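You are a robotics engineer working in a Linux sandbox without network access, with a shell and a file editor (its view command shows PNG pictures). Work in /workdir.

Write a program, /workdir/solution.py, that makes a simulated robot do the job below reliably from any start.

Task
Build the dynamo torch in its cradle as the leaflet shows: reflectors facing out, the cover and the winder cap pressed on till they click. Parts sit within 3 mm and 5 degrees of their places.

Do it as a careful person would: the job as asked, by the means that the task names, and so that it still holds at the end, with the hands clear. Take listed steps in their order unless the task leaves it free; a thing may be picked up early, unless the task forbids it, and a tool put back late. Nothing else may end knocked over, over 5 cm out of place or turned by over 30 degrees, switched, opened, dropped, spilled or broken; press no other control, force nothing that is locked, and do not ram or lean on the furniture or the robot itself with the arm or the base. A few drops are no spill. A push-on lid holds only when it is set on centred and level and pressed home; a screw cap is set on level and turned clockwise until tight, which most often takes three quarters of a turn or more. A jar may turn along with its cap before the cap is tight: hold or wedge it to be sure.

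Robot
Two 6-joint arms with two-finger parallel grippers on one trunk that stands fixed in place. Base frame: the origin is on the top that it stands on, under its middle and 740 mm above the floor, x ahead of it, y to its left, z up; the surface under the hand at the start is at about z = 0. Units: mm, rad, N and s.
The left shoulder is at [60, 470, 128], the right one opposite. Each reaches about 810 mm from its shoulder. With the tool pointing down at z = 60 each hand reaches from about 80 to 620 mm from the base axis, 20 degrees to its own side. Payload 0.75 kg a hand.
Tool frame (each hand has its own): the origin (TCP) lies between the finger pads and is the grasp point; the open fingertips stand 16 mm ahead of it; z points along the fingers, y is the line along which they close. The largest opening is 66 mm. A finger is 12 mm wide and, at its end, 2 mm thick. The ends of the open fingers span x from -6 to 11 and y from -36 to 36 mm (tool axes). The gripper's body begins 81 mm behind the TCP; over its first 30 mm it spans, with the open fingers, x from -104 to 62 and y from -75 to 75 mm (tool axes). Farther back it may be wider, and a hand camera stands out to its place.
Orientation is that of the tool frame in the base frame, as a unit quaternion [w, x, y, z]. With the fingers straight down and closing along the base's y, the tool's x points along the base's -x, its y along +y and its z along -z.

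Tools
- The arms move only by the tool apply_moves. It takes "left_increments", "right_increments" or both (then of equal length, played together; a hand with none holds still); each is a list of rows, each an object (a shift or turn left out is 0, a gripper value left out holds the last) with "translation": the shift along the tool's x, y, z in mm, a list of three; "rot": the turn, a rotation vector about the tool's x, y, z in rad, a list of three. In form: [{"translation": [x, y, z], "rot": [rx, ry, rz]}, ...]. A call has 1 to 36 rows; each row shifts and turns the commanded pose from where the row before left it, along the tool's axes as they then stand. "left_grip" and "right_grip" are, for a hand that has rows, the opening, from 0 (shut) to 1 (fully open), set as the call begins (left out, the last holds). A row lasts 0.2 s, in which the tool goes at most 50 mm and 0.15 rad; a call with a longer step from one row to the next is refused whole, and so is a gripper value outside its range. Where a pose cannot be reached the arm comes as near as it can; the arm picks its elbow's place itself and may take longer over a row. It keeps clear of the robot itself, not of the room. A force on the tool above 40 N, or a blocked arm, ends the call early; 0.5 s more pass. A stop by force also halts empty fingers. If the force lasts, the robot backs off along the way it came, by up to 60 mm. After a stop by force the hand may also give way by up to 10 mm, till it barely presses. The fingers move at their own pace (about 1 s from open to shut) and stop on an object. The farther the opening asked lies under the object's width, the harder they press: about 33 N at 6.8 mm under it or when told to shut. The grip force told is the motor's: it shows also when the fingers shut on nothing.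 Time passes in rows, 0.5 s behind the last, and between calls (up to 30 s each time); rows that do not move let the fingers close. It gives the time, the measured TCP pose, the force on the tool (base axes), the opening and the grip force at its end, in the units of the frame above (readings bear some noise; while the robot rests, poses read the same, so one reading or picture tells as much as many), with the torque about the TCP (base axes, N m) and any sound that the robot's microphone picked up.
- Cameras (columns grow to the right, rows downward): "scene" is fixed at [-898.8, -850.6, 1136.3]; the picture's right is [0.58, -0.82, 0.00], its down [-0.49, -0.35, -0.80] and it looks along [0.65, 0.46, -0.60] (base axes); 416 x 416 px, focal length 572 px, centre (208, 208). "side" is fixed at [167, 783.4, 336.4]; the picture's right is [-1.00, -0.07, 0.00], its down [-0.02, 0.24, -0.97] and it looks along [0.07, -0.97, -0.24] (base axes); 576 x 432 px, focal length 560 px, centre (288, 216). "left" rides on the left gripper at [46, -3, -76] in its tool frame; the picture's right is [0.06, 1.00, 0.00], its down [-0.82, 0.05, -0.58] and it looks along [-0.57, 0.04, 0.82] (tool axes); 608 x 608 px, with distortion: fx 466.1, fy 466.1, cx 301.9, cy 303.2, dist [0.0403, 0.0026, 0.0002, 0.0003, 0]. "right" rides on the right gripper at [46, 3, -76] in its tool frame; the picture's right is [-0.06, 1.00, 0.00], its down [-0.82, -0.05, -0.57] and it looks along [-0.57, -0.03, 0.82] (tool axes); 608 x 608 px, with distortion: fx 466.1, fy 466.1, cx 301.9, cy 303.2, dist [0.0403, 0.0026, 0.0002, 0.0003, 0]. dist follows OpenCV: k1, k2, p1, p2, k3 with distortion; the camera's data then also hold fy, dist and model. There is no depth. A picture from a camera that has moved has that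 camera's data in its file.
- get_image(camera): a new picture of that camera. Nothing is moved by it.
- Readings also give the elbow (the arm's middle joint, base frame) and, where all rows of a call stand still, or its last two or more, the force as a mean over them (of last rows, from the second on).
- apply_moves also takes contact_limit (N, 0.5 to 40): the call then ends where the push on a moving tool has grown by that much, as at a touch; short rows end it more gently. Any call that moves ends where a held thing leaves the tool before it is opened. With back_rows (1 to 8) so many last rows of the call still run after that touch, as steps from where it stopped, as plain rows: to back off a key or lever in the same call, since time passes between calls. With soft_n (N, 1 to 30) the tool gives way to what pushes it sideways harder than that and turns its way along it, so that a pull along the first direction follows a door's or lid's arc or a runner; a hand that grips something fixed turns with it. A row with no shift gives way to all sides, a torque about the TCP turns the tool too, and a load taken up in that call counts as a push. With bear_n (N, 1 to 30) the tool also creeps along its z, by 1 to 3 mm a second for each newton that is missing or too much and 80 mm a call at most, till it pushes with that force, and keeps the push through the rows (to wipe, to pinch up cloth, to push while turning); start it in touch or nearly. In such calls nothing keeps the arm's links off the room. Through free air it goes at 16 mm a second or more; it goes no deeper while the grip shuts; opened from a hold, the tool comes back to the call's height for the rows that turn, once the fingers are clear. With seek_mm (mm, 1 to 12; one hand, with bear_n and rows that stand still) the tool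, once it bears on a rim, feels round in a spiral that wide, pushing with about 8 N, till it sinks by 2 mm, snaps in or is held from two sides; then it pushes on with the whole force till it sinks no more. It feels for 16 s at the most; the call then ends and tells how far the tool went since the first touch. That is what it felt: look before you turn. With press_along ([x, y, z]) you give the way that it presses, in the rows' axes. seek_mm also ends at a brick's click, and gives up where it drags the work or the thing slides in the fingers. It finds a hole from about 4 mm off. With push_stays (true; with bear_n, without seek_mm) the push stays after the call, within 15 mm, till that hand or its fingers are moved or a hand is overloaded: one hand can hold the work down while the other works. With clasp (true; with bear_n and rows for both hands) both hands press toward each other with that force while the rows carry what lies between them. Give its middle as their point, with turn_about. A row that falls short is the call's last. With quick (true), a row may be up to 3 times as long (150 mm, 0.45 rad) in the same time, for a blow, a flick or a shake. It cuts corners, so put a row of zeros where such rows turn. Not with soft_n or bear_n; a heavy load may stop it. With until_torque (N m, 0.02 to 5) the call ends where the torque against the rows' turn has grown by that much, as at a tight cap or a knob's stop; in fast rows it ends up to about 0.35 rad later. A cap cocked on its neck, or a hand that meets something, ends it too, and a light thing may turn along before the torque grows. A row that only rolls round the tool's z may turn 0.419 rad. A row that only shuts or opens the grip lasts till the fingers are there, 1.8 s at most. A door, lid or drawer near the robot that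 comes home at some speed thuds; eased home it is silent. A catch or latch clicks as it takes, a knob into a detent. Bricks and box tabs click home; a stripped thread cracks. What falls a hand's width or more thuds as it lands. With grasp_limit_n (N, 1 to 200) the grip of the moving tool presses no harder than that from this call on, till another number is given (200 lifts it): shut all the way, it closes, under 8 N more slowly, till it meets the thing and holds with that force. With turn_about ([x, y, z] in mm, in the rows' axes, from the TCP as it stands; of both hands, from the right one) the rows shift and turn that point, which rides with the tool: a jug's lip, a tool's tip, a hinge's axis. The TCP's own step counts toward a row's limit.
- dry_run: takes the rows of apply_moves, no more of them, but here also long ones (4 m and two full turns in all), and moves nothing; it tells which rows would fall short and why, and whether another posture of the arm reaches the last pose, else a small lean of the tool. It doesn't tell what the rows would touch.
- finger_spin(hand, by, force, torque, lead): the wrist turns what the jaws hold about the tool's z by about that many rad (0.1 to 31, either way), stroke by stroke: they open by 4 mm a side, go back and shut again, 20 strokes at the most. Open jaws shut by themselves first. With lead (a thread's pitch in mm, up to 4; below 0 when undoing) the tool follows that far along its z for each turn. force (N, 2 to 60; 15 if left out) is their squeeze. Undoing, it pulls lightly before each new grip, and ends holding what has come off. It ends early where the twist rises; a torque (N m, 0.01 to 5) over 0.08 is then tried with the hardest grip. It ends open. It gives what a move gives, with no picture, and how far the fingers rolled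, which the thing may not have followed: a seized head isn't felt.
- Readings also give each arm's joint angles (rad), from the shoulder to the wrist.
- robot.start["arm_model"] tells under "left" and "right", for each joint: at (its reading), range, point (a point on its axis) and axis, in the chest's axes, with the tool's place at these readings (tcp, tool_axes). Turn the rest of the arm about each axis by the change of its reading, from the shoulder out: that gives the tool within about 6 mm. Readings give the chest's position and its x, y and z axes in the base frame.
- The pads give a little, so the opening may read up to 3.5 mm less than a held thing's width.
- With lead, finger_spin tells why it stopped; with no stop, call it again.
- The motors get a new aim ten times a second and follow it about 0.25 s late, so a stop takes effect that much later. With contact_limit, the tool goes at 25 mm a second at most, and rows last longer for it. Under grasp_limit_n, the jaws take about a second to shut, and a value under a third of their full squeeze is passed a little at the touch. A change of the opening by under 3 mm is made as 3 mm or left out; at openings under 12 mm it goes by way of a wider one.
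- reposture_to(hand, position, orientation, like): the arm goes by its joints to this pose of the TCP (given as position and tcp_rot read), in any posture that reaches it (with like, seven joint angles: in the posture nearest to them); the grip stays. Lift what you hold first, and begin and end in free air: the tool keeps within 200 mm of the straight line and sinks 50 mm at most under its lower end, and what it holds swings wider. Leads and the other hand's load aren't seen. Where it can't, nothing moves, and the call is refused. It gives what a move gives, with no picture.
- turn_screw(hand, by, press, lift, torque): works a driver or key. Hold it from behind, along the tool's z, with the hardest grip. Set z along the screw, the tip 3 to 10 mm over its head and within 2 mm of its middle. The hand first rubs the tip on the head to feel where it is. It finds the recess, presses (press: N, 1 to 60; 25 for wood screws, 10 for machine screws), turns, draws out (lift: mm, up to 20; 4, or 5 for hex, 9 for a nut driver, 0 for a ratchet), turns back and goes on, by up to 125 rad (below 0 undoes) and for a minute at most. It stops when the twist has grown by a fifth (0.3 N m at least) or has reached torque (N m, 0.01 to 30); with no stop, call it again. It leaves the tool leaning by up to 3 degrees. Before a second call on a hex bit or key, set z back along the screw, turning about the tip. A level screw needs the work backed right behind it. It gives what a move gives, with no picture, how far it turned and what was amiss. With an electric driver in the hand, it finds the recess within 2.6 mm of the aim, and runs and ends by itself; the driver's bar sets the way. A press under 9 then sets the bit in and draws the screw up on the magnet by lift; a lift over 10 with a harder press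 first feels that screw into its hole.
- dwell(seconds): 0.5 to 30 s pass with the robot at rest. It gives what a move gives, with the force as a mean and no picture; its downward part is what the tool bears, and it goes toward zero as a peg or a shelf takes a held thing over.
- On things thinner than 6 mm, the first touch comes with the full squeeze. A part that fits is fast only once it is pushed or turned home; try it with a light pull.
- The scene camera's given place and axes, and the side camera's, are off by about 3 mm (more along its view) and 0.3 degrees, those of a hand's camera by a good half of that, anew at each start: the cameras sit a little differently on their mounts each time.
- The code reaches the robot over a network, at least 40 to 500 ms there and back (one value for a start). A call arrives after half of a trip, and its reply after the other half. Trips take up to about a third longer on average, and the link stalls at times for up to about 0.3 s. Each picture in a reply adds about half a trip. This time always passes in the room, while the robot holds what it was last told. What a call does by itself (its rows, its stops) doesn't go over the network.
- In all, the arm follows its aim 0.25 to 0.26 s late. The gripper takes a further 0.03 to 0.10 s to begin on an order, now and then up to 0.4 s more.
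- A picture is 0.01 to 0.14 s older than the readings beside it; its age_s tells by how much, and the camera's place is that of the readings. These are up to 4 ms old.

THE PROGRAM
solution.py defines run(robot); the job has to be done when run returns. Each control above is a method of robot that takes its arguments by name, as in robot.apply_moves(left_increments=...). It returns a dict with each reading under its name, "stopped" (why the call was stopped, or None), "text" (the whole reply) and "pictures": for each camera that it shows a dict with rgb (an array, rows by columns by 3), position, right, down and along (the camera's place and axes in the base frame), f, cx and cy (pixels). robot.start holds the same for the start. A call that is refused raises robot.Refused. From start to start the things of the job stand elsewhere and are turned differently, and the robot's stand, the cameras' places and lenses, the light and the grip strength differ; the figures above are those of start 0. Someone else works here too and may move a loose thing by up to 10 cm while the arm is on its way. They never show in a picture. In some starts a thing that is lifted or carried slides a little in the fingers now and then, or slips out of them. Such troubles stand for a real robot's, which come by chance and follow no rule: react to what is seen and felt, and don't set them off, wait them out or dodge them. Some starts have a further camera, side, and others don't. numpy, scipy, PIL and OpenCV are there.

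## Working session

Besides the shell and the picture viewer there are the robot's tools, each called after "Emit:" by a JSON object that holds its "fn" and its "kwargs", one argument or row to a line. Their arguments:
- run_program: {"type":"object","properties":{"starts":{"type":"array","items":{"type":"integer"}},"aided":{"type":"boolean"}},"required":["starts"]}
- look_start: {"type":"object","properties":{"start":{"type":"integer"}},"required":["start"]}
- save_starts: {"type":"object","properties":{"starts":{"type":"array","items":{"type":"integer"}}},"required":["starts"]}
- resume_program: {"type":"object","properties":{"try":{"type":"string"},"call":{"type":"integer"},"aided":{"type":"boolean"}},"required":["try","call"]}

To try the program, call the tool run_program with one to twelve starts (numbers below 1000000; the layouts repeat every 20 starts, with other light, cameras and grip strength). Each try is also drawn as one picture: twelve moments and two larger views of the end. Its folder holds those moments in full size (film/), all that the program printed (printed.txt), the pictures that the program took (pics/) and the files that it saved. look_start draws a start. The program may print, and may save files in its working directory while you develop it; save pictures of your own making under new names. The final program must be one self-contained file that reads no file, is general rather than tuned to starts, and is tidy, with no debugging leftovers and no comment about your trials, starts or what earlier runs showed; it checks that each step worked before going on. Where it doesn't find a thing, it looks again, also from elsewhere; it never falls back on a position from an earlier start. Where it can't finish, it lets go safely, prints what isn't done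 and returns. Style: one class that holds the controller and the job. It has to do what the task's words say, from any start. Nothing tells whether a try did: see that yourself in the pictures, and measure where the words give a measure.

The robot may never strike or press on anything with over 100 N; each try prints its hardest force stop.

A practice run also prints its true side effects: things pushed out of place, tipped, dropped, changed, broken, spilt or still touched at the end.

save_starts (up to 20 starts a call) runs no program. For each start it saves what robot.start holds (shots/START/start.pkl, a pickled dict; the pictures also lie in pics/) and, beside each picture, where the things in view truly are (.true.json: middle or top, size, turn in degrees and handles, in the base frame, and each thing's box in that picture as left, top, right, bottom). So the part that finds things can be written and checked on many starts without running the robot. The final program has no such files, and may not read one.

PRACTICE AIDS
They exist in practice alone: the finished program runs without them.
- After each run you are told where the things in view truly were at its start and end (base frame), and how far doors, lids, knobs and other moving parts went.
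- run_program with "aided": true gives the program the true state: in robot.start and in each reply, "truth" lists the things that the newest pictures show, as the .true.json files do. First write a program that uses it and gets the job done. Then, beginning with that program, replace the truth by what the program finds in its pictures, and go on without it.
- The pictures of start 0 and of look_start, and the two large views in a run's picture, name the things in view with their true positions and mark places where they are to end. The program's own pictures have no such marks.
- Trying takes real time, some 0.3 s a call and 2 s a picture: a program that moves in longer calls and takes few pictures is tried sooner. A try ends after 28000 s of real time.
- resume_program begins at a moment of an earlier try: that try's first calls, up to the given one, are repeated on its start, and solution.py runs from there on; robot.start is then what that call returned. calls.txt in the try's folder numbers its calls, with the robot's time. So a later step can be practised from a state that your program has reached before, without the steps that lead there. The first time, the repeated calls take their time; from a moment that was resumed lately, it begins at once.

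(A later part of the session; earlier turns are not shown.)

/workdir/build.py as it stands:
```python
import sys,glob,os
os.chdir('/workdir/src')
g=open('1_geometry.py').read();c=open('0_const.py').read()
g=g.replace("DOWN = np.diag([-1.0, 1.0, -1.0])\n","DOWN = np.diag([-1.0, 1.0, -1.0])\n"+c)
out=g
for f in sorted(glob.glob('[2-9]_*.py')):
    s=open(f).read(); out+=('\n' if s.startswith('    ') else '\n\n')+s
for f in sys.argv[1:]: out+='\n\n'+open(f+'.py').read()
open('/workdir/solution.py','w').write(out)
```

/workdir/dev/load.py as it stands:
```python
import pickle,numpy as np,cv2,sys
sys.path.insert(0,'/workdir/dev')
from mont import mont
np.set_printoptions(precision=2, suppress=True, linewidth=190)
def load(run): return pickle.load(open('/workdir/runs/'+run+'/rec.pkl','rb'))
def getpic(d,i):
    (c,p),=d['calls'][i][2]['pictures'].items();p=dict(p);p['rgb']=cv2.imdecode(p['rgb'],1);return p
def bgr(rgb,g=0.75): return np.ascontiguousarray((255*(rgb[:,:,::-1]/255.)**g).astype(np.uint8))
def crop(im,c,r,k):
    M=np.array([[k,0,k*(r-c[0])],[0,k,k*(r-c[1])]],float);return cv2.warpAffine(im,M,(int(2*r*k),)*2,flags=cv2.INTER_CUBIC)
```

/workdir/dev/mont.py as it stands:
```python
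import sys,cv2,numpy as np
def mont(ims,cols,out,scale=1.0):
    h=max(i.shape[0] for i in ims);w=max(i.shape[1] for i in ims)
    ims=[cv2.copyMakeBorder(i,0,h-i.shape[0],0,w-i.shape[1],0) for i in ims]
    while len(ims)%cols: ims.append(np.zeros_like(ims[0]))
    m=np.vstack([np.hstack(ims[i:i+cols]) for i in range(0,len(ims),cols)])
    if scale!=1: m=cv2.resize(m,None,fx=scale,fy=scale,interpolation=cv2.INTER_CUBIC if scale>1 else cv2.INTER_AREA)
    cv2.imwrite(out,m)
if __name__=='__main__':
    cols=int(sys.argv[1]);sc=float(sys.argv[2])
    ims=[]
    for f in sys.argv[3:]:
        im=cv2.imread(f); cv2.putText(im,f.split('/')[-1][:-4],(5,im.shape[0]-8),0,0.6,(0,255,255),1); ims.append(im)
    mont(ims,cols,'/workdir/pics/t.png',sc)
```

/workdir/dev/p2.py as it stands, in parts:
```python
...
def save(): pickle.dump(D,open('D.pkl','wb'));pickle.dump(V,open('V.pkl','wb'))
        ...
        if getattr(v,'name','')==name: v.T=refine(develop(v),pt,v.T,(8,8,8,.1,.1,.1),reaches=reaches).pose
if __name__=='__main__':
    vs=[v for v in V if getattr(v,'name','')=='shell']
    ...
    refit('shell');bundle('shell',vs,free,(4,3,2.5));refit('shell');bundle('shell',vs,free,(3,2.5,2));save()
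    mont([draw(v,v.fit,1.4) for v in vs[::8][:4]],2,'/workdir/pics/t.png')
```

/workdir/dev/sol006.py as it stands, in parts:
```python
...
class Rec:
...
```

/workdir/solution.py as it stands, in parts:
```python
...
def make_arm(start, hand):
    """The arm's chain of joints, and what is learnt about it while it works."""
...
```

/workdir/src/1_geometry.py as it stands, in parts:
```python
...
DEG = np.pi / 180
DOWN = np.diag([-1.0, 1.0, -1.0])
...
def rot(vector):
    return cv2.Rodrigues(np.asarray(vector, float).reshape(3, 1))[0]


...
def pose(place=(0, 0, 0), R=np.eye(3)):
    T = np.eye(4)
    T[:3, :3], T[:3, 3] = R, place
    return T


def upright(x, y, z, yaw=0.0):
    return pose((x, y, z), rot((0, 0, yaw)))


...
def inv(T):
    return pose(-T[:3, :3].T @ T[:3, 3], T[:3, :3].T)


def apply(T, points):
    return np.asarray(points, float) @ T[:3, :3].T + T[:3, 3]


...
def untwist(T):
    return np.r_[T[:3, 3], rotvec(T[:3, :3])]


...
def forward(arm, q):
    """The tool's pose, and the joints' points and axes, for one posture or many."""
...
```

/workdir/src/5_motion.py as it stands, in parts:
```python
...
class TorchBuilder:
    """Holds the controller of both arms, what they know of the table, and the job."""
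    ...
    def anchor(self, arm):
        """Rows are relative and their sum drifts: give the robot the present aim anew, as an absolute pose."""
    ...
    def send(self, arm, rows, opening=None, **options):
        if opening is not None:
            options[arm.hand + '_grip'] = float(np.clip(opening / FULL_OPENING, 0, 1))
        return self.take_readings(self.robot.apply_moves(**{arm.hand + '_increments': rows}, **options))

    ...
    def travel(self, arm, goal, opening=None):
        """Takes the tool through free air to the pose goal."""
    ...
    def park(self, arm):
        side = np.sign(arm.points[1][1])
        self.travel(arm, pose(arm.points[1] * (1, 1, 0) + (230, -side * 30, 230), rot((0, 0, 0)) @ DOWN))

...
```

View /workdir/runs/007_start1/film.png

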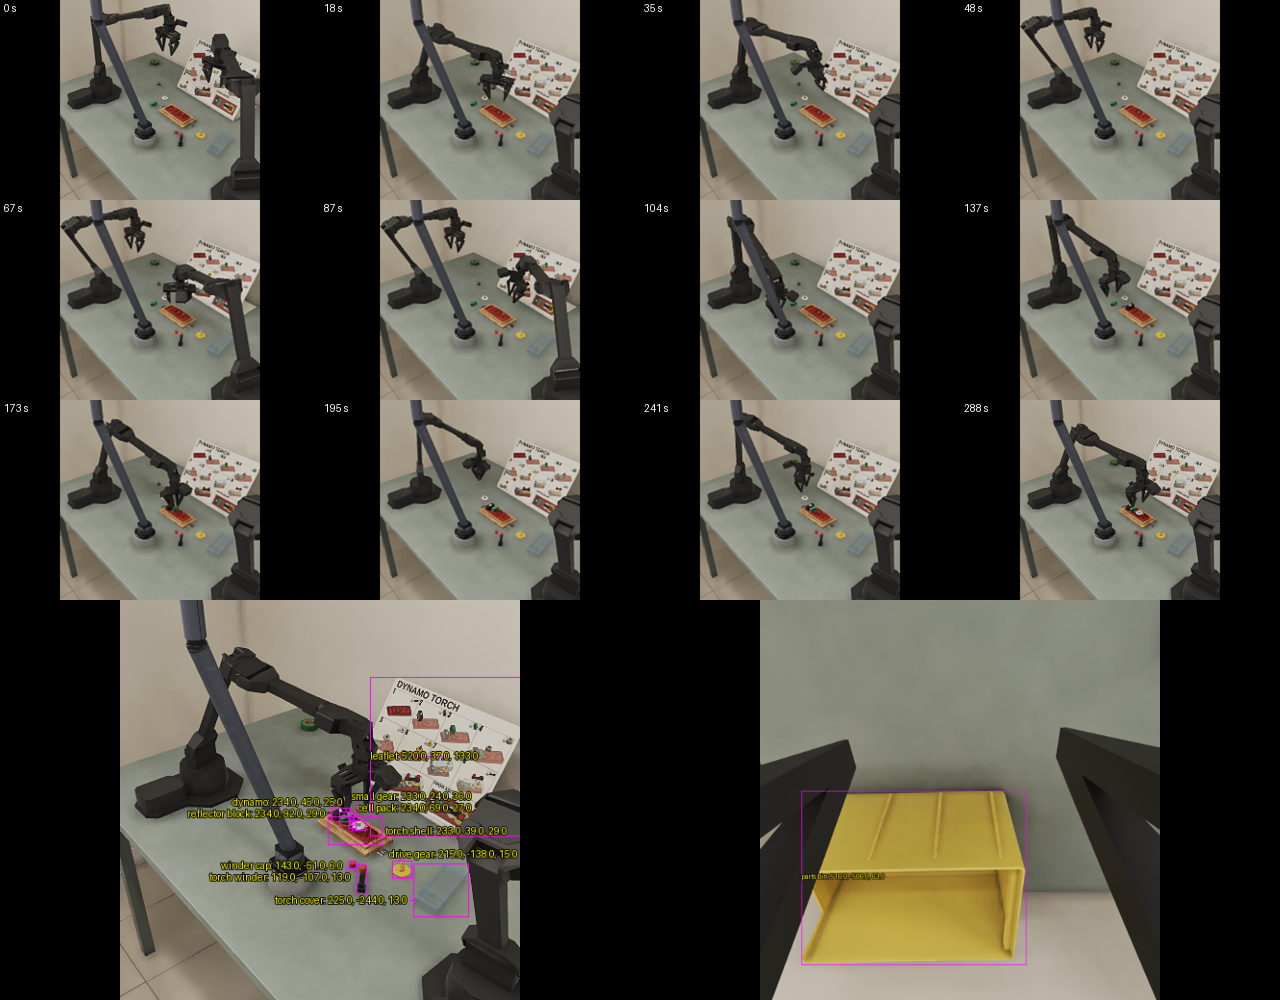

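```bash
cd /workdir && cat > src/x3.py <<'EOF'
def run(robot):
    rec = Rec(robot); b = TorchBuilder(rec); log = []
    t = rec.truth['leaflet']
    b.leaflet = upright(*t['centre'][:2], 0, t['yaw'] * DEG) @ pose((0, -96, 0))
    def go(arm, aims, tag, pad=0):
        poses = forward(arm, np.array([arm.aim] + list(aims)))[0]
        rows = [{'translation': s[:3].tolist(), 'rot': s[3:].tolist()} for s in (untwist(inv(a) @ c) for a, c in zip(poses, poses[1:]))] + [{}] * pad
        r = b.send(arm, rows); arm.aim = aims[-1]
        log.append((tag, arm.hand, np.array(aims), arm.read.copy(), np.array(r[arm.hand + '_ft_force']), np.array(r[arm.hand + '_wrist_torque']), r['time'], r.get(arm.hand + '_mean force')))
    try:
        b.park(b.arms[1]); arm = b.arms[0]
        for place in ((240, 50, 110), (300, 300, 110)):
            b.travel(arm, pose(place, rot((0, 0, 1.57)) @ DOWN)); b.anchor(arm)
            a0 = arm.aim.copy(); s = np.array([1, 1, -1, 1, -1, 1.0])
            for k in list(range(0, 20)) + list(range(20, -20, -1)) + list(range(-20, 1)):
                go(arm, [a0 + s * k * 1.2e-3], 'ramp')
            for k in range(3): go(arm, [a0], 'rest', 8)
            rng = np.random.default_rng(1)
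            for k in range(10):
                c = a0 + rng.normal(size=6) * 4e-3
                n = 34
                go(arm, [c + s * 0.016 * (1 - (i + 1) / n) * (1 if (i // (1 + k % 2)) % 2 else -1) for i in range(n)], 'dither%d' % (k % 2))
    except Exception: traceback.print_exc()
    print('time', b.reply['time'], rec.n); rec.save(log)
EOF
python3 build.py rec x3
```

```text
(no output)
```

Emit:
{"fn": "run_program", "kwargs": {
  "starts": [1,9],
  "aided": true
}}

```text
start 1: the program ran to its end; ended at 315 s after 196 calls; force stops 0; side effects: none; picture: runs/008_start1/film.png
truly, at the start (base frame, mm): reflector block middle [82.0, 170.0, 13.0], turned -68.0 degrees; cell pack middle [208.0, 191.0, 11.0], turned -88.0 degrees; dynamo middle [369.0, 338.0, 9.0], turned -174.0 degrees; small gear middle [296.0, 204.0, 7.0], turned 115.0 degrees; drive gear middle [215.0, -138.0, 15.0], turned -3.0 degrees; torch winder middle [119.0, -107.0, 13.0], turned -139.0 degrees; torch cover middle [225.0, -244.0, 13.0], turned -168.0 degrees; winder cap middle [143.0, -51.0, 6.0], turned -34.0 degrees; leaflet middle [520.0, 37.0, 133.0], turned -92.0 degrees; torch shell middle [233.0, 38.0, 29.0], turned -91.0 degrees
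truly, at the end (base frame, mm): reflector block middle [82.0, 170.0, 13.0], turned -68.0 degrees; cell pack middle [208.0, 191.0, 11.0], turned -88.0 degrees; dynamo middle [369.0, 338.0, 9.0], turned -174.0 degrees; small gear middle [296.0, 204.0, 7.0], turned 115.0 degrees; drive gear middle [215.0, -138.0, 15.0], turned -3.0 degrees; torch winder middle [119.0, -107.0, 13.0], turned -139.0 degrees; torch cover middle [225.0, -244.0, 13.0], turned -168.0 degrees; winder cap middle [143.0, -51.0, 6.0], turned -34.0 degrees; torch shell middle [233.0, 38.0, 29.0], turned -91.0 degrees; parts bin middle [516.0, -506.0, 63.0], turned -1.0 degrees; leaflet middle [520.0, 37.0, 133.0], turned -92.0 degrees; insulating tape middle [531.0, 574.0, 10.0], turned -91.0 degrees
time 314.5 196

start 9: the program ran to its end; ended at 327 s after 196 calls; force stops 0; side effects: none; picture: runs/008_start9/film.png
truly, at the start (base frame, mm): reflector block middle [129.0, 96.0, 13.0], turned 4.0 degrees; cell pack middle [229.0, 365.0, 11.0], turned -52.0 degrees; dynamo middle [352.0, 310.0, 9.0], turned 72.0 degrees; small gear middle [434.0, 325.0, 7.0], turned 12.0 degrees; drive gear middle [145.0, -159.0, 15.0], turned -66.0 degrees; torch winder middle [220.0, 83.0, 13.0], turned 82.0 degrees; torch cover middle [462.0, -277.0, 13.0], turned 20.0 degrees; winder cap middle [365.0, -164.0, 6.0], turned -172.0 degrees; torch shell middle [348.0, 13.0, 29.0], turned -84.0 degrees; leaflet middle [533.0, 38.0, 133.0], turned -82.0 degrees
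truly, at the end (base frame, mm): reflector block middle [129.0, 96.0, 13.0], turned 4.0 degrees; cell pack middle [229.0, 365.0, 11.0], turned -52.0 degrees; dynamo middle [352.0, 310.0, 9.0], turned 72.0 degrees; small gear middle [434.0, 325.0, 7.0], turned 12.0 degrees; drive gear middle [145.0, -159.0, 15.0], turned -66.0 degrees; torch winder middle [220.0, 83.0, 13.0], turned 82.0 degrees; torch cover middle [462.0, -277.0, 13.0], turned 20.0 degrees; winder cap middle [365.0, -164.0, 6.0], turned -172.0 degrees; torch shell middle [348.0, 13.0, 29.0], turned -84.0 degrees; leaflet middle [533.0, 38.0, 133.0], turned -82.0 degrees; insulating tape middle [582.0, 580.0, 10.0], turned -84.0 degrees; parts bin middle [691.0, -495.0, 63.0], turned 6.0 degrees
time 327.1 196
```

```bash
cd /workdir/dev && python3 -c "import matplotlib; print(matplotlib.__version__)"; cat > k1.py <<'EOF'
from load import *
sys.path.insert(0,'/workdir')
from solution import *
def plot(series,w=400,h=260,title=''):
    im=np.full((h,w,3),255,np.uint8);P=np.concatenate(series);lo,hi=P.min(0),P.max(0)
    for s,c in zip(series,((200,0,0),(0,0,220),(0,150,0),(0,140,200))):
        p=((s-lo)/(hi-lo+1e-9)*(w-30,h-40)+(15,10));p[:,1]=h-p[:,1];p=p.astype(np.int32)
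        cv2.polylines(im,[p],False,c,1)
        for q in p: cv2.circle(im,tuple(q),2,c,-1)
    cv2.putText(im,'%s x %.1f..%.1f y %.2f..%.2f'%(title,lo[0],hi[0],lo[1],hi[1]),(3,14),0,.45,(0,0,0),1);return im
if __name__=='__main__':
  ims=[];ims2=[]
  for run in ('008_start1','008_start9'):
    d=load(run);arm=make_arm(d['start'],'left');L=d['extra']
    R=[l for l in L if l[0]=='ramp'];n=len(R)//2
    S=[[] for _ in range(6)];S2=[[] for _ in range(6)]
    for part in (R[:n],R[n:]):
        A=np.array([l[2][-1] for l in part]);Q=np.array([l[3] for l in part]);tau=[]
        for l in part:
            T,pts,ax=forward(arm,l[3]);J=np.c_[np.cross(ax,T[:3,3]-pts)/1000,ax];tau.append(J@np.r_[l[4],l[5]])
        tau=np.array(tau);Ks=[]
        for j in range(6):
            S[j].append(np.c_[A[:,j]-A[0,j],Q[:,j]-A[0,j]]*1e3);S2[j].append(np.c_[(A-Q)[:,j]*1e3,tau[:,j]])
            k,c=np.polyfit((A-Q)[:,j],tau[:,j],1);Ks.append((k,-c/k*1e3,np.std(tau[:,j]-k*(A-Q)[:,j]-c)))
        print(run,np.array(Ks).T,sep='\n')
    ims+=[plot(S[j],title='j%d'%j) for j in range(6)];ims2+=[plot(S2[j],title='j%d'%j) for j in range(6)]
    for l in L:
        if l[0]!='ramp': print(l[0],(l[2][-1]-l[3])*1e3)
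  mont(ims,3,'/workdir/pics/t.png')
EOF
python3 k1.py
```

```text
008_start1
[[ -49.36   29.31 -314.07  -42.26 -300.17  -16.41]
 [   0.58  -29.     -7.58   -1.36   -2.51    0.69]
 [   0.23    0.43    1.08    0.13    1.35    0.06]]
008_start1
[[ -36.13   55.99 -319.92  -48.38 -250.35  -11.26]
 [  -0.07  -13.12   -8.51   -0.45   -1.59   -2.37]
 [   0.21    0.25    0.65    0.15    0.73    0.06]]
rest [  3.54  -7.4  -17.93   3.08   0.99  -0.06]
rest [  3.54  -7.4  -17.93   3.08   0.99  -0.06]
rest [  3.54  -7.4  -17.93   3.08   0.99  -0.06]
dither0 [  0.52 -13.68  -7.81   1.29  -2.42  -0.68]
dither1 [  1.43 -20.29 -11.24  -1.8   -3.79   6.51]
dither0 [  0.12 -23.44 -11.19  -2.91  -1.8    1.81]
dither1 [  0.6  -18.3  -13.46  -1.87   2.31  -0.54]
dither0 [  2.59 -22.06  -7.79  -0.49  -1.15   2.69]
dither1 [  1.57 -16.86 -16.41  -2.98   8.95   1.4 ]
dither0 [  1.77 -19.2  -14.23  -1.89   6.78   4.53]
dither1 [  1.02 -17.89 -11.55  -3.46   5.88   0.25]
dither0 [  2.31 -11.77 -14.15  -6.71   9.72   3.05]
dither1 [  0.19 -17.99 -14.34  -2.01   6.45  -1.24]
rest [  1.14  -5.64 -14.29   4.67  -2.37   0.67]
rest [  1.14  -5.64 -14.29   4.67  -2.37   0.67]
rest [  1.14  -5.64 -14.29   4.67  -2.37   0.67]
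dither0 [  1.27 -10.34  -7.3    0.56  -2.34   3.6 ]
dither1 [-1.13 -8.68 -9.98  4.06 -2.05  0.62]
dither0 [ 0.77 -9.64 -9.72 -0.12 -2.44  2.13]
dither1 [ 0.7  -9.73 -7.7  -0.73 -1.36  0.62]
dither0 [ -1.5   -6.36 -13.59   1.12   0.11   0.6 ]
dither1 [  1.24 -13.37  -8.68  -1.15   0.33   0.55]
dither0 [ -0.93  -6.92 -12.1    2.16   1.66  -0.88]
dither1 [ -0.5  -10.2   -8.03   1.81  -2.52  -1.4 ]
dither0 [ -3.98  -9.11 -10.19   2.47  -1.15  -3.61]
dither1 [ -2.04 -11.44  -8.67   0.65   1.72  -5.69]
008_start9
[[ -32.65   27.88 -308.08  -34.55 -274.12  -15.67]
 [  -0.46  -29.53  -10.09   -0.72    0.48    0.45]
 [   0.23    0.51    1.36    0.16    1.14    0.06]]
008_start9
[[ -36.     69.95 -300.93  -59.75 -248.85  -12.11]
 [  -0.45  -13.06   -9.6    -0.3    -0.28   -0.93]
 [   0.19    0.25    0.76    0.17    0.89    0.07]]
rest [  8.05  -9.4  -13.77  -0.3   -4.17   5.29]
rest [  7.96  -9.7  -13.29  -0.3   -4.34   5.2 ]
rest [  7.96  -9.7  -13.29  -0.3   -4.34   5.2 ]
dither0 [ -0.01 -13.33  -8.99   0.95   2.89  -1.16]
dither1 [  0.64 -19.01 -12.13   0.52   1.4    6.58]
dither0 [  0.22 -17.55  -9.73  -1.03   0.85   0.03]
dither1 [  0.08 -15.22 -13.77   0.46   5.12  -1.64]
dither0 [  2.25 -18.46 -10.7   -1.68   0.75  -0.19]
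dither1 [  0.01 -18.42 -12.25  -2.58   1.86  -0.28]
dither0 [ -0.43 -18.53 -16.34  -2.25   1.88   2.43]
dither1 [  2.38 -16.22 -13.84  -1.87  -0.55  -0.2 ]
dither0 [  1.34 -15.68  -9.36  -3.62   5.49   2.72]
dither1 [  1.19 -16.67 -13.    -4.7    2.65   0.45]
rest [ -0.36  -5.36 -15.31   7.21  -3.26  -6.12]
rest [ -0.36  -5.36 -15.31   7.21  -3.26  -6.12]
rest [ -0.36  -5.36 -15.31   7.21  -3.26  -6.12]
dither0 [  2.46  -9.41 -11.24  -3.7   -0.01   3.66]
dither1 [ -1.9   -8.19 -13.07   1.92   0.22  -2.11]
dither0 [ 1.14 -9.77 -7.02  1.28 -0.72 -3.71]
dither1 [ -0.77  -6.24 -12.15  -0.35  -2.37   1.82]
dither0 [ -0.16  -9.02 -11.79   1.1    0.99  -2.32]
dither1 [  1.85 -10.22  -9.87  -1.9    2.3   -1.32]
dither0 [ 0.82 -8.99 -9.46  0.28 -1.23  4.44]
dither1 [ -0.48  -8.35 -10.01  -1.5    3.18  -0.05]
dither0 [  0.98  -6.1  -10.5    1.04   4.05   0.49]
dither1 [-0.   -7.07 -8.2  -0.81 -7.4  -3.08]Traceback (most recent call last):
  File "<string>", line 1, in <module>
    import matplotlib; print(matplotlib.__version__)
    ^^^^^^^^^^^^^^^^^
ModuleNotFoundError: No module named 'matplotlib'
```

View /workdir/pics/t.png

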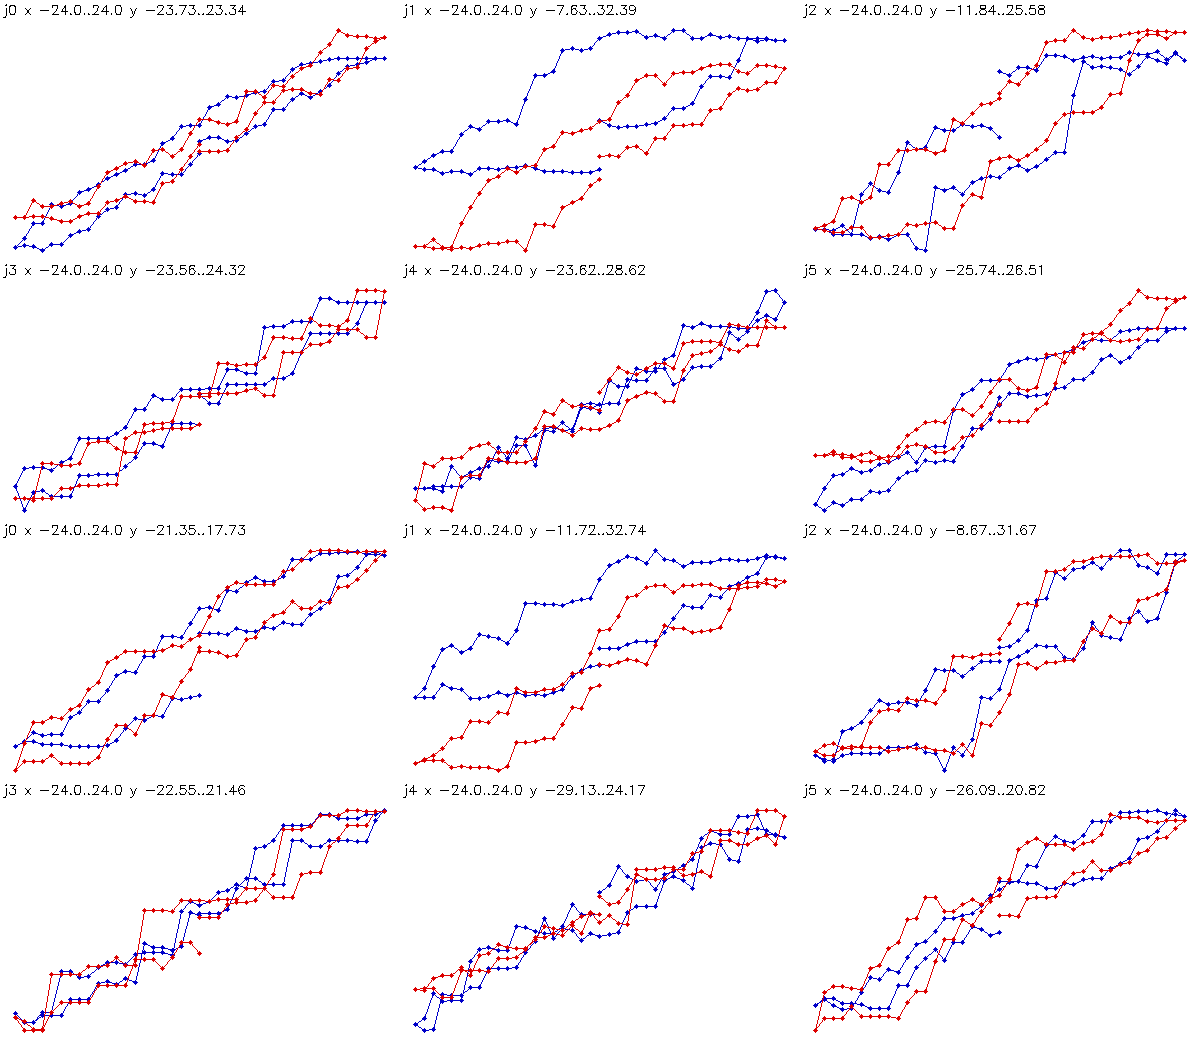

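```bash
cd /workdir/dev && cat > k2.py <<'EOF'
from k1 import *
rows=[]
for run in ('008_start1','008_start9'):
    d=load(run);arm=make_arm(d['start'],'left');L=d['extra'];n=len(L)//2
    for part in (L[:n],L[n:]):
        X=np.array([l[2][-1]-l[3] for l in part]);Y=np.array([np.r_[l[4],l[5]] for l in part])
        T,pts,ax=forward(arm,part[0][3]);Jv=np.cross(ax,T[:3,3]-pts)/1000
        X=X-X.mean(0);Y=Y-Y.mean(0)
        B=np.linalg.lstsq(X,Y,rcond=None)[0];print(run,'res',np.std(Y-X@B,0),'of',np.std(Y,0));print(B.T)
        for name,A in (('pinv',np.linalg.pinv(Jv)),('full',np.linalg.inv(np.c_[Jv,ax])[:3])):
            M=np.concatenate([X*A[i] for i in range(3)]);y=Y[:,:3].T.ravel();K=np.linalg.lstsq(M,y,rcond=None)[0];print(name,K,np.std(y-M@K))
print(L[5]);print([c[2]['left_joint angles'] for c in d['calls'][10:30]])
print(d['start']['pictures']['left'])
EOF
python3 k2.py | cut -c1-900 | grep -v '^ *\[ *[0-9]*, *[0-9]*, *[0-9]*\]' | grep -v '^$'
```

```text
008_start1 res [0.84 1.65 0.75 0.08 0.04 0.03] of [2.52 7.01 0.96 0.1  0.05 0.09]
[[ 196.67 -205.86  163.6    95.45  322.4   -53.81]
 [-234.92  509.17 -336.81  -74.73 -736.27  217.92]
 [  22.42  100.03  217.23   85.99  230.14   10.44]
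 [  19.15   -2.91    2.27   13.85   12.02   -4.09]
 [  -0.7    -3.12    0.14    3.91    5.78   -3.22]
 [ -16.55    0.38   -2.33  -13.54   -0.66    1.53]]
pinv [   -74.85    -55.93   -410.31    -59.01   -358.84 147184.65] 1.710280118220813
full [  -47.23  -153.66   -67.79 -2773.99   157.01   -14.41] 1.5832055929833686
008_start1 res [1.08 0.84 0.66 0.05 0.05 0.04] of [4.16 3.7  0.97 0.08 0.07 0.07]
[[ 188.05  -79.39  516.94   52.05  320.94  -87.51]
 [-108.51   35.1  -379.95  173.52 -225.16  153.75]
 [  61.43  146.17  206.13    8.13   84.84  -57.8 ]
 [   6.24    1.26   -4.54    0.34   -2.71   -0.34]
 [   2.64   -0.29   -8.65    2.93    5.17   -0.93]
 [   1.47   -2.98   -3.44  -14.72   -1.67  -10.67]]
pinv [  -40.33   -32.4   -385.7   -101.54  -123.11 14970.23] 0.9996582515974488
full [   -14.81   -142.66   -132.41 -14562.11     35.84    -18.76] 1.119748179580081
008_start9 res [0.92 1.71 0.62 0.06 0.04 0.03] of [2.64 6.99 1.04 0.07 0.05 0.08]
[[ -23.39  -79.55  227.72  -23.18  386.96  148.85]
 [ 284.76  240.9  -433.95  186.07 -817.18 -311.78]
 [  21.8   127.75  190.39  -67.44  195.4    18.7 ]
 [   3.64    1.33    1.21   -6.21    6.91    7.68]
 [   0.17   -4.14   -3.01   -4.91    3.36   -0.96]
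 [ -11.11   -0.28   -0.07   -8.54    1.52    0.55]]
pinv [    -76.66     -45.35    -438.35     -73.33    -422.75 1008379.7 ] 1.675990541491739
full [ -47.63 -164.08  -62.39 8078.38  172.69   -3.7 ] 1.7596993859604368
008_start9 res [1.23 0.95 0.67 0.04 0.05 0.03] of [3.84 3.81 1.13 0.07 0.05 0.09]
[[  95.11   97.76  559.97 -145.51  377.77  -58.65]
 [  40.81  -30.47 -408.93  287.16 -252.21   19.2 ]
 [ -26.32  138.76  213.49  -19.9   106.12   23.62]
 [   6.72    3.93   -0.26   -0.51    3.8     1.21]
 [   1.47    0.67   -1.46   -5.69    3.02    0.79]
 [  -3.22   -2.15    2.24  -11.97    1.17   -1.84]]
pinv [  -45.51   -28.99  -386.57  -103.53  -156.21 41242.11] 1.2150339704586068
full [ -69.82 -138.2  -134.37 5721.52   33.67   22.32] 1.389443909671189
('ramp', 'left', array([[1.17, 0.38, 1.43, 0.01, 1.31, 2.74]]), array([1.16, 0.38, 1.44, 0.01, 1.31, 2.73]), array([-3.1,  8.5, -0.6]), array([-0.02, -0.03, -0.03]), 14.1, None)
[[1.164, 0.384, 0.0, 1.442, 0.01, 1.312, 2.735], [1.164, 0.384, 0.0, 1.442, 0.01, 1.312, 2.735], [1.164, 0.387, 0.0, 1.442, 0.01, 1.312, 2.735], [1.164, 0.389, 0.0, 1.438, 0.01, 1.312, 2.735], [1.166, 0.391, 0.0, 1.436, 0.01, 1.314, 2.737], [1.166, 0.391, 0.0, 1.436, 0.017, 1.309, 2.737], [1.166, 0.391, 0.0, 1.436, 0.017, 1.309, 2.737], [1.168, 0.394, 0.0, 1.436, 0.017, 1.309, 2.737], [1.168, 0.394, 0.0, 1.436, 0.017, 1.309, 2.738], [1.169, 0.396, 0.0, 1.431, 0.017, 1.309, 2.74], [1.173, 0.396, 0.0, 1.431, 0.017, 1.297, 2.744], [1.175, 0.396, 0.0, 1.431, 0.017, 1.297, 2.745], [1.175, 0.4, 0.0, 1.429, 0.017, 1.297, 2.747], [1.178, 0.401, 0.0, 1.426, 0.017, 1.299, 2.749], [1.178, 0.401, 0.0, 1.426, 0.024, 1.293, 2.749], [1.178, 0.401, 0.0, 1.426, 0.024, 1.292, 2.749], [1.178, 0.401, 0.0, 1.426, 0.024, 1.29, 2.749], [1.178, 0.401, 0.0, 1.426, 0.024, 1.29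, 2.749], [1.178, 0.401, 0.0, 1.426, 
{'position': array([277.5, 136.2, 294.9]), 'right': array([-0.06,  1.  ,  0.02]), 'down': array([0.82, 0.04, 0.56]), 'along': array([ 0.56,  0.05, -0.83]), 'f': 466.1, 'cx': 301.9, 'cy': 303.2, 'fy': 466.1, 'dist': array([0.04, 0.  , 0.  , 0.  , 0.  ]), 'model': 'radial', 'age_s': 0.048, 'rgb': array([[[ 85,  84,  76],
        ...,
       [[ 82,  82,  73],
        ...,
       [[ 83,  81,  69],
        ...,
       ...,
       [[143,  95,  80],
        ...,
       [[146,  97,  82],
        ...,
       [[137,  90,  75],
        ...,
```

```bash
cd /workdir/dev && cat > k3.py <<'EOF'
from k1 import *
ims=[]
for run in ('008_start1','008_start9'):
    d=load(run);arm=make_arm(d['start'],'left');L=d['extra'];n=len(L)//2
    bytime={c[2]['time']:c[2] for c in d['calls']}
    for part in (L[:n],L[n:]):
        R=[bytime[l[6]] for l in part];Q=np.array([r['left_joint angles'] for r in R])[:,arm.real]
        P=np.array([r['left_position'] for r in R]);e=forward(arm,Q)[0][:,:3,3]-P;print('fk err',e.mean(0),e.std(0),'conv-q',(np.array([l[3] for l in part])-Q).mean(0)*1e3,(np.array([l[3] for l in part])-Q).std(0)*1e3)
        X=np.array([l[2][-1] for l in part])-Q;Y=np.array([np.r_[l[4],l[5]] for l in part])
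        T,pts,ax=forward(arm,Q[0]);J=np.c_[np.cross(ax,T[:3,3]-pts)/1000,ax]
        tau=Y@J.T
        X0=X-X.mean(0);t0=tau-tau.mean(0)
        print(np.linalg.lstsq(X0,t0,rcond=None)[0].T, t0.std(0))
        if part is not L[:n] and run[-1]=='1': ims+=[plot([np.c_[X[:,j]*1e3,tau[:,j]]],title='j%d'%j) for j in range(6)]
mont(ims,3,'/workdir/pics/t.png')
EOF
python3 k3.py
```

```text
fk err [ 0.13  0.06 -0.02] [0.25 0.25 0.32] conv-q [ 0.4   0.05 -0.13 -0.17  0.15  0.1 ] [0.75 0.86 1.02 0.98 1.22 1.32]
[[ -12.87   -5.76    0.22   -9.94   -2.    -22.3 ]
 [  -0.1   -33.78  -87.47   -2.52  -82.12   -2.6 ]
 [ -69.25  135.65 -113.97   16.94 -230.6    54.49]
 [ -20.29   -4.51   -3.54  -18.6    -1.95  -12.  ]
 [ -42.48  116.59  -42.69   24.79 -125.04   40.3 ]
 [ -12.34   -0.22   -4.26  -16.51   -2.52   -0.98]] [0.31 0.5  2.17 0.21 1.48 0.09]
fk err [-0.09  0.   -0.08] [0.27 0.21 0.26] conv-q [-0.08  0.12 -0.4  -0.14  0.24 -0.08] [0.84 0.86 0.96 1.09 1.15 1.07]
[[  -9.1     7.71   11.31  -37.21   -5.08   -7.32]
 [  -9.29  -21.    -57.64   -2.78  -29.87   24.59]
 [ -49.22   28.97 -220.22   -5.21 -163.04   73.58]
 [  -6.54    4.01    6.65  -35.72    2.97  -14.72]
 [ -26.01   33.11 -118.36    1.54  -84.6    35.46]
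 [   3.03   -1.99   -0.48  -15.28   -2.25   -9.64]] [0.23 0.4  2.01 0.21 1.16 0.07]
fk err [-0.   -0.08  0.18] [0.32 0.26 0.37] conv-q [-0.15  0.11  0.44  0.16 -0.25  0.67] [0.73 0.78 1.43 0.82 1.28 1.05]
[[ -22.52   -8.39   -8.45   -7.32  -16.7   -12.49]
 [  13.25  -55.27  -89.7    25.36 -104.17  -25.6 ]
 [ 142.04    3.49 -190.88   56.98 -306.68 -157.28]
 [ -14.13   -8.77   -5.49  -10.42   -5.16  -11.79]
 [ 101.46   29.89 -101.39   25.72 -178.38 -100.87]
 [  -5.7    -2.29   -0.26   -8.51    1.46   -3.31]] [0.29 0.55 2.21 0.18 1.48 0.08]
fk err [0.14 0.01 0.13] [0.24 0.25 0.24] conv-q [ 0.27 -0.16  0.63  0.05 -0.48  0.47] [0.89 0.79 0.94 1.05 1.09 1.37]
[[ -15.45   -1.76    6.74  -29.31    1.43    1.97]
 [  23.55  -34.3   -67.26   -0.57  -29.37   -6.63]
 [  -0.37  -72.7  -287.83   81.06 -186.08   12.68]
 [ -14.31   -1.95   11.22  -33.49    1.09   -1.94]
 [ -12.74  -26.74 -151.58   48.24  -99.53   15.4 ]
 [  -1.84   -0.08    4.41  -12.72    0.78   -2.52]] [0.26 0.42 1.97 0.27 1.08 0.09]
```

View /workdir/pics/t.png

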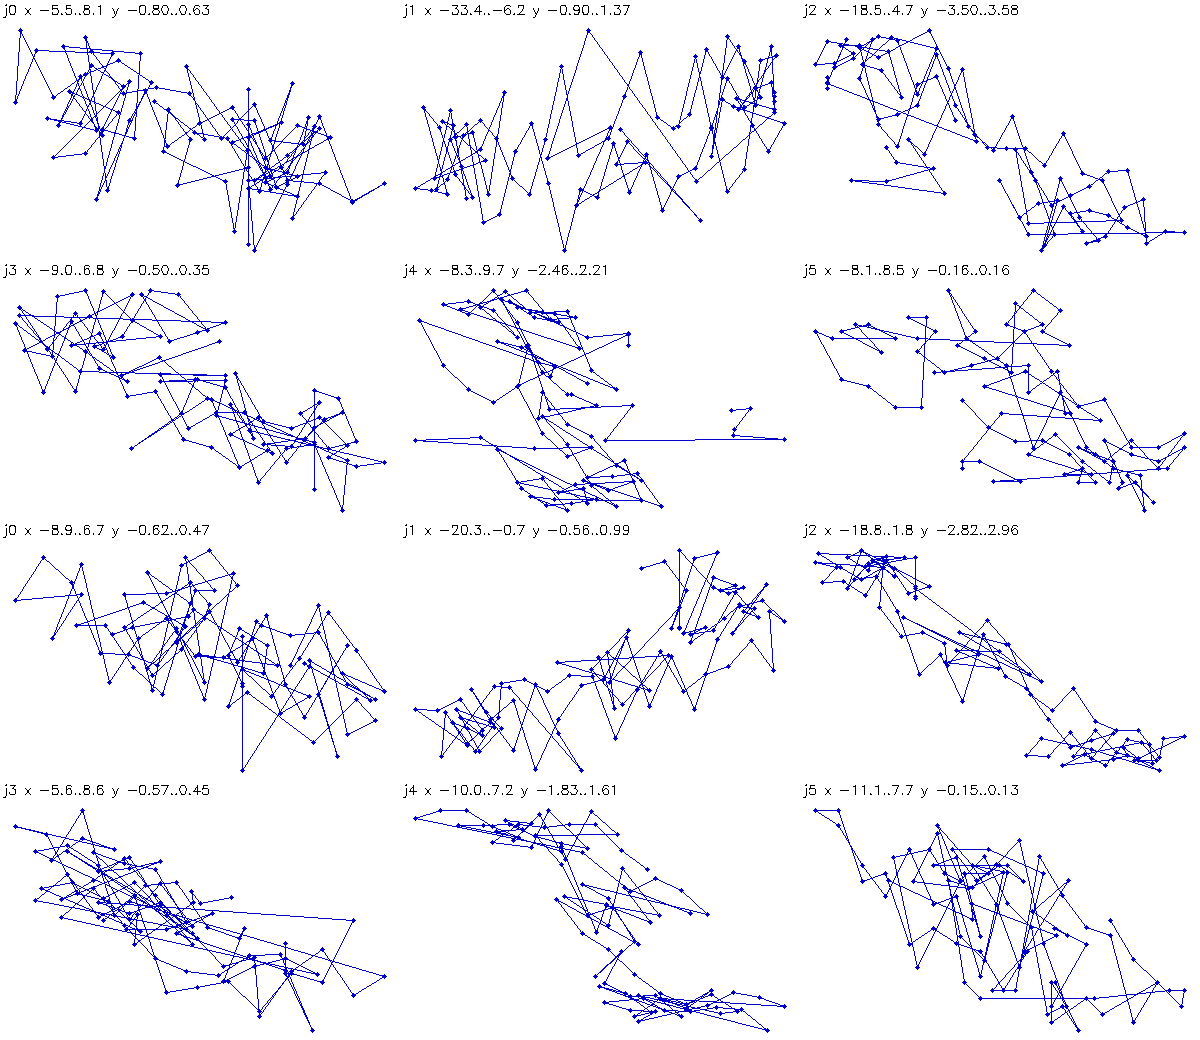

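```bash
cd /workdir/dev && cat > k4.py <<'EOF'
from k1 import *
# lead at the end of moves vs gravity levers and heading
rows=[]
for s in (2,7,14,18):
    d=load(f'006_start{s}');arms={h:make_arm(d['start'],h) for h in('left','right')}
    for h,n,q0,qt,q1,aim,head,sag in d['extra']['moves']:
        a=arms[h];T,p,ax=forward(a,q1)
        lever=lambda j,pt: np.cross(ax[j],pt-p[j])[2]/1000
        hand=(T[:3,3]+p[4]*2)/3
        rows.append((s,h=='left',n,aim-q1,head,q1-q0,[lever(1,p[2]),lever(1,hand),lever(2,hand),lever(4,T[:3,3]),lever(3,T[:3,3]),lever(4,apply(T,(1,0,0))*100-T[:3,3]*99),lever(3,apply(T,(1,0,0))*100-T[:3,3]*99)]))
n=np.array([r[2] for r in rows]);lead=np.array([r[3] for r in rows])*1e3;head=np.array([r[4] for r in rows]);dq=np.array([r[5] for r in rows])*1e3;G=np.array([r[6] for r in rows]);S=np.array([r[0]*2+r[1] for r in rows])
for j,cols in enumerate(([],[0,1],[2],[4,6],[3,5],[])):
  for nm,m in (('long',(np.abs(dq[:,j])>30)),('short',(np.abs(dq[:,j])>1.5)&(n<4))):
    m=m&(np.sign(dq[:,j])==head[:,j])
    g=np.c_[np.ones(len(n)),G[:,cols]];X=np.c_[g,head[:,j:j+1]*(g if j in(1,2) else g[:,:1])]
    c=np.linalg.lstsq(X[m],lead[m,j],rcond=None)[0];r=lead[:,j]-X@c
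    print(j,nm,m.sum(),c,'rms %.2f'%r[m].std(),'play per arm',np.array([(r*head[:,j])[m&(S==k)].mean() for k in np.unique(S)]))
EOF
python3 k4.py
```

```text
0 long 199 [1.47 7.86] rms 20.72 play per arm [11.78 -0.47 -1.63 -1.73 -2.32 -0.9  -1.66 -2.09]
0 short 80 [1.72 6.7 ] rms 12.53 play per arm [ 7.72 -1.35 -1.33 -1.07 -2.52 -1.39 -1.11 -2.72]
1 long 217 [-15.14  69.98 -20.9   15.9  -32.5   21.65] rms 10.36 play per arm [ 3.36 -0.56  0.31 -0.76  1.26 -0.98 -1.25 -0.67]
1 short 212 [  3.67 -19.24  55.9    7.15 -12.8   -2.2 ] rms 2.64 play per arm [-0.17 -0.22  0.96 -0.1  -0.74  0.09  0.25 -0.33]
2 long 215 [ 3.01 46.91  7.17 -6.94] rms 4.80 play per arm [-1.58  2.42 -0.26 -0.39  3.23  0.89 -3.1   0.01]
2 short 322 [ 1.28 39.42  8.77  6.33] rms 4.40 play per arm [-0.29  0.85 -0.37  0.1   2.88 -0.25 -0.29 -0.22]
3 long 157 [ -1.06  57.84 -33.36   3.89] rms 20.71 play per arm [12.96 -2.69 -1.67 -3.23 -0.43 -1.59 -1.17 -1.28]
3 short 353 [    1.39 -4297.68   -12.39     4.14] rms 1.64 play per arm [ 0.41 -0.39 -0.01 -0.16 -0.03  0.1   0.1  -0.05]
4 long 230 [-0.04 64.08  3.37  1.37] rms 4.08 play per arm [-1.08 -0.96  0.    0.3   1.25  0.87 -0.09 -0.05]
4 short 384 [  -7.83 6346.58  116.4    -2.72] rms 29.61 play per arm [ 9.18 -0.19 -2.66 -1.17 -0.57 -0.84 -0.35 -3.79]
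5 long 224 [-2.78  9.47] rms 42.04 play per arm [16.1  -1.82 -4.16 -2.47 -5.36 -0.98 -2.99 -0.91]
5 short 323 [-0.05  4.37] rms 3.42 play per arm [ 0.53 -0.02  0.03 -0.18 -0.08  0.28 -0.85  0.33]
```

```bash
cd /workdir/dev && cat >> k4.py <<'EOF'
print()
for j,cols in enumerate(([],[1],[2],[],[],[])):
  for nm,m in (('long',(np.abs(dq[:,j])>30)),('short',(np.abs(dq[:,j])>2.5)&(n<4))):
    m=m&(np.sign(dq[:,j])==head[:,j])&(np.abs(lead).max(1)<50)
    g=np.c_[np.ones(len(n)),G[:,cols]];X=np.c_[g,head[:,j:j+1]*g]
    c=least_squares(lambda c:(X@c-lead[:,j])[m],np.zeros(X.shape[1]),loss='soft_l1').x;r=lead[:,j]-X@c
    print(j,nm,m.sum(),c,'rms %.2f'%r[m].std(),'play per arm',np.array([(r*head[:,j])[m&(S==k)].mean() for k in np.unique(S)]),'sag',np.array([(r)[m&(S==k)].mean() for k in np.unique(S)]))
print(G.min(0),G.max(0))
EOF
python3 k4.py | tail -13
```

```text
0 long 198 [-0.04  5.82] rms 3.31 play per arm [ 0.63  1.26  0.23  0.19 -0.63  0.87  0.19  0.  ] sag [ 0.22 -0.86  0.16  0.26  0.66 -0.38 -0.06 -0.83]
0 short 37 [-0.03  4.91] rms 2.19 play per arm [-0.6   0.57 -0.1   0.18 -0.57  0.55  0.64  1.08] sag [-1.07 -0.87  1.73 -1.14 -0.41  0.22  4.07  1.18]
1 long 216 [  5.42  52.69   1.21 -24.51] rms 3.21 play per arm [-1.1   0.44  0.8  -0.75  1.88  0.13 -1.04  0.05] sag [-0.3   0.3  -0.16  0.72  1.03  0.29  0.6  -0.61]
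1 short 159 [ -0.95  37.87   4.   -14.04] rms 2.68 play per arm [ 0.22 -0.11  1.46  0.25 -0.83  0.16  0.16  0.02] sag [ 0.36 -0.12 -0.07  0.73 -0.83  0.49 -0.47  0.37]
2 long 215 [ 4.39 51.86  8.47 -2.29] rms 4.80 play per arm [-1.57  2.42 -0.26 -0.4   3.27  0.87 -3.09 -0.02] sag [ 2.26  0.04 -0.09 -0.35 -2.81 -0.1   0.06 -0.04]
2 short 266 [ 1.22 39.41  7.87  4.35] rms 4.64 play per arm [ 0.26  0.96 -0.38  0.32  4.56 -0.12 -0.19 -0.04] sag [-0.75  1.29  0.06  1.13  5.18 -0.34 -1.08  0.17]
3 long 156 [0.55 3.02] rms 2.93 play per arm [ 0.23 -0.07  0.21 -1.05  0.37  0.78 -0.07  1.12] sag [-0.29  1.11  0.55 -0.35 -0.77 -0.37  0.54  0.22]
3 short 326 [0.21 1.74] rms 2.46 play per arm [ 0.43 -0.23  0.16 -0.39 -0.11  0.07  0.1   0.32] sag [ 0.39  0.35 -0.64  0.46 -0.38  0.39  0.22 -0.82]
4 long 230 [0.77 2.37] rms 4.39 play per arm [-0.88 -0.95  0.07  0.23  1.26  0.87 -0.06 -0.06] sag [-1.32 -1.15  0.4   0.27  2.37 -0.42 -1.7   0.39]
4 short 369 [0.17 1.94] rms 3.56 play per arm [-0.3   0.6  -0.45  0.33  0.96  0.15  0.25 -0.87] sag [ 0.5  -0.62  0.53 -0.85 -0.81 -1.2   0.3   1.35]
5 long 223 [0.19 6.75] rms 4.68 play per arm [-1.56  0.12  0.04 -0.81 -1.42  0.64  0.8   0.69] sag [ 0.2  -0.36 -0.55  0.36  1.31 -0.09  0.05 -1.47]
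5 short 277 [-0.08  4.08] rms 3.38 play per arm [ 0.29  0.2   0.62 -0.32  0.11  0.43 -1.07  0.45] sag [-1.65 -0.71  1.45  0.66  3.69 -0.77  1.08 -0.45]
[-0.28 -0.56 -0.31 -0.06 -0.05 -0.14 -0.14] [ 0.12 -0.16 -0.2   0.08  0.08  0.12  0.13]
```

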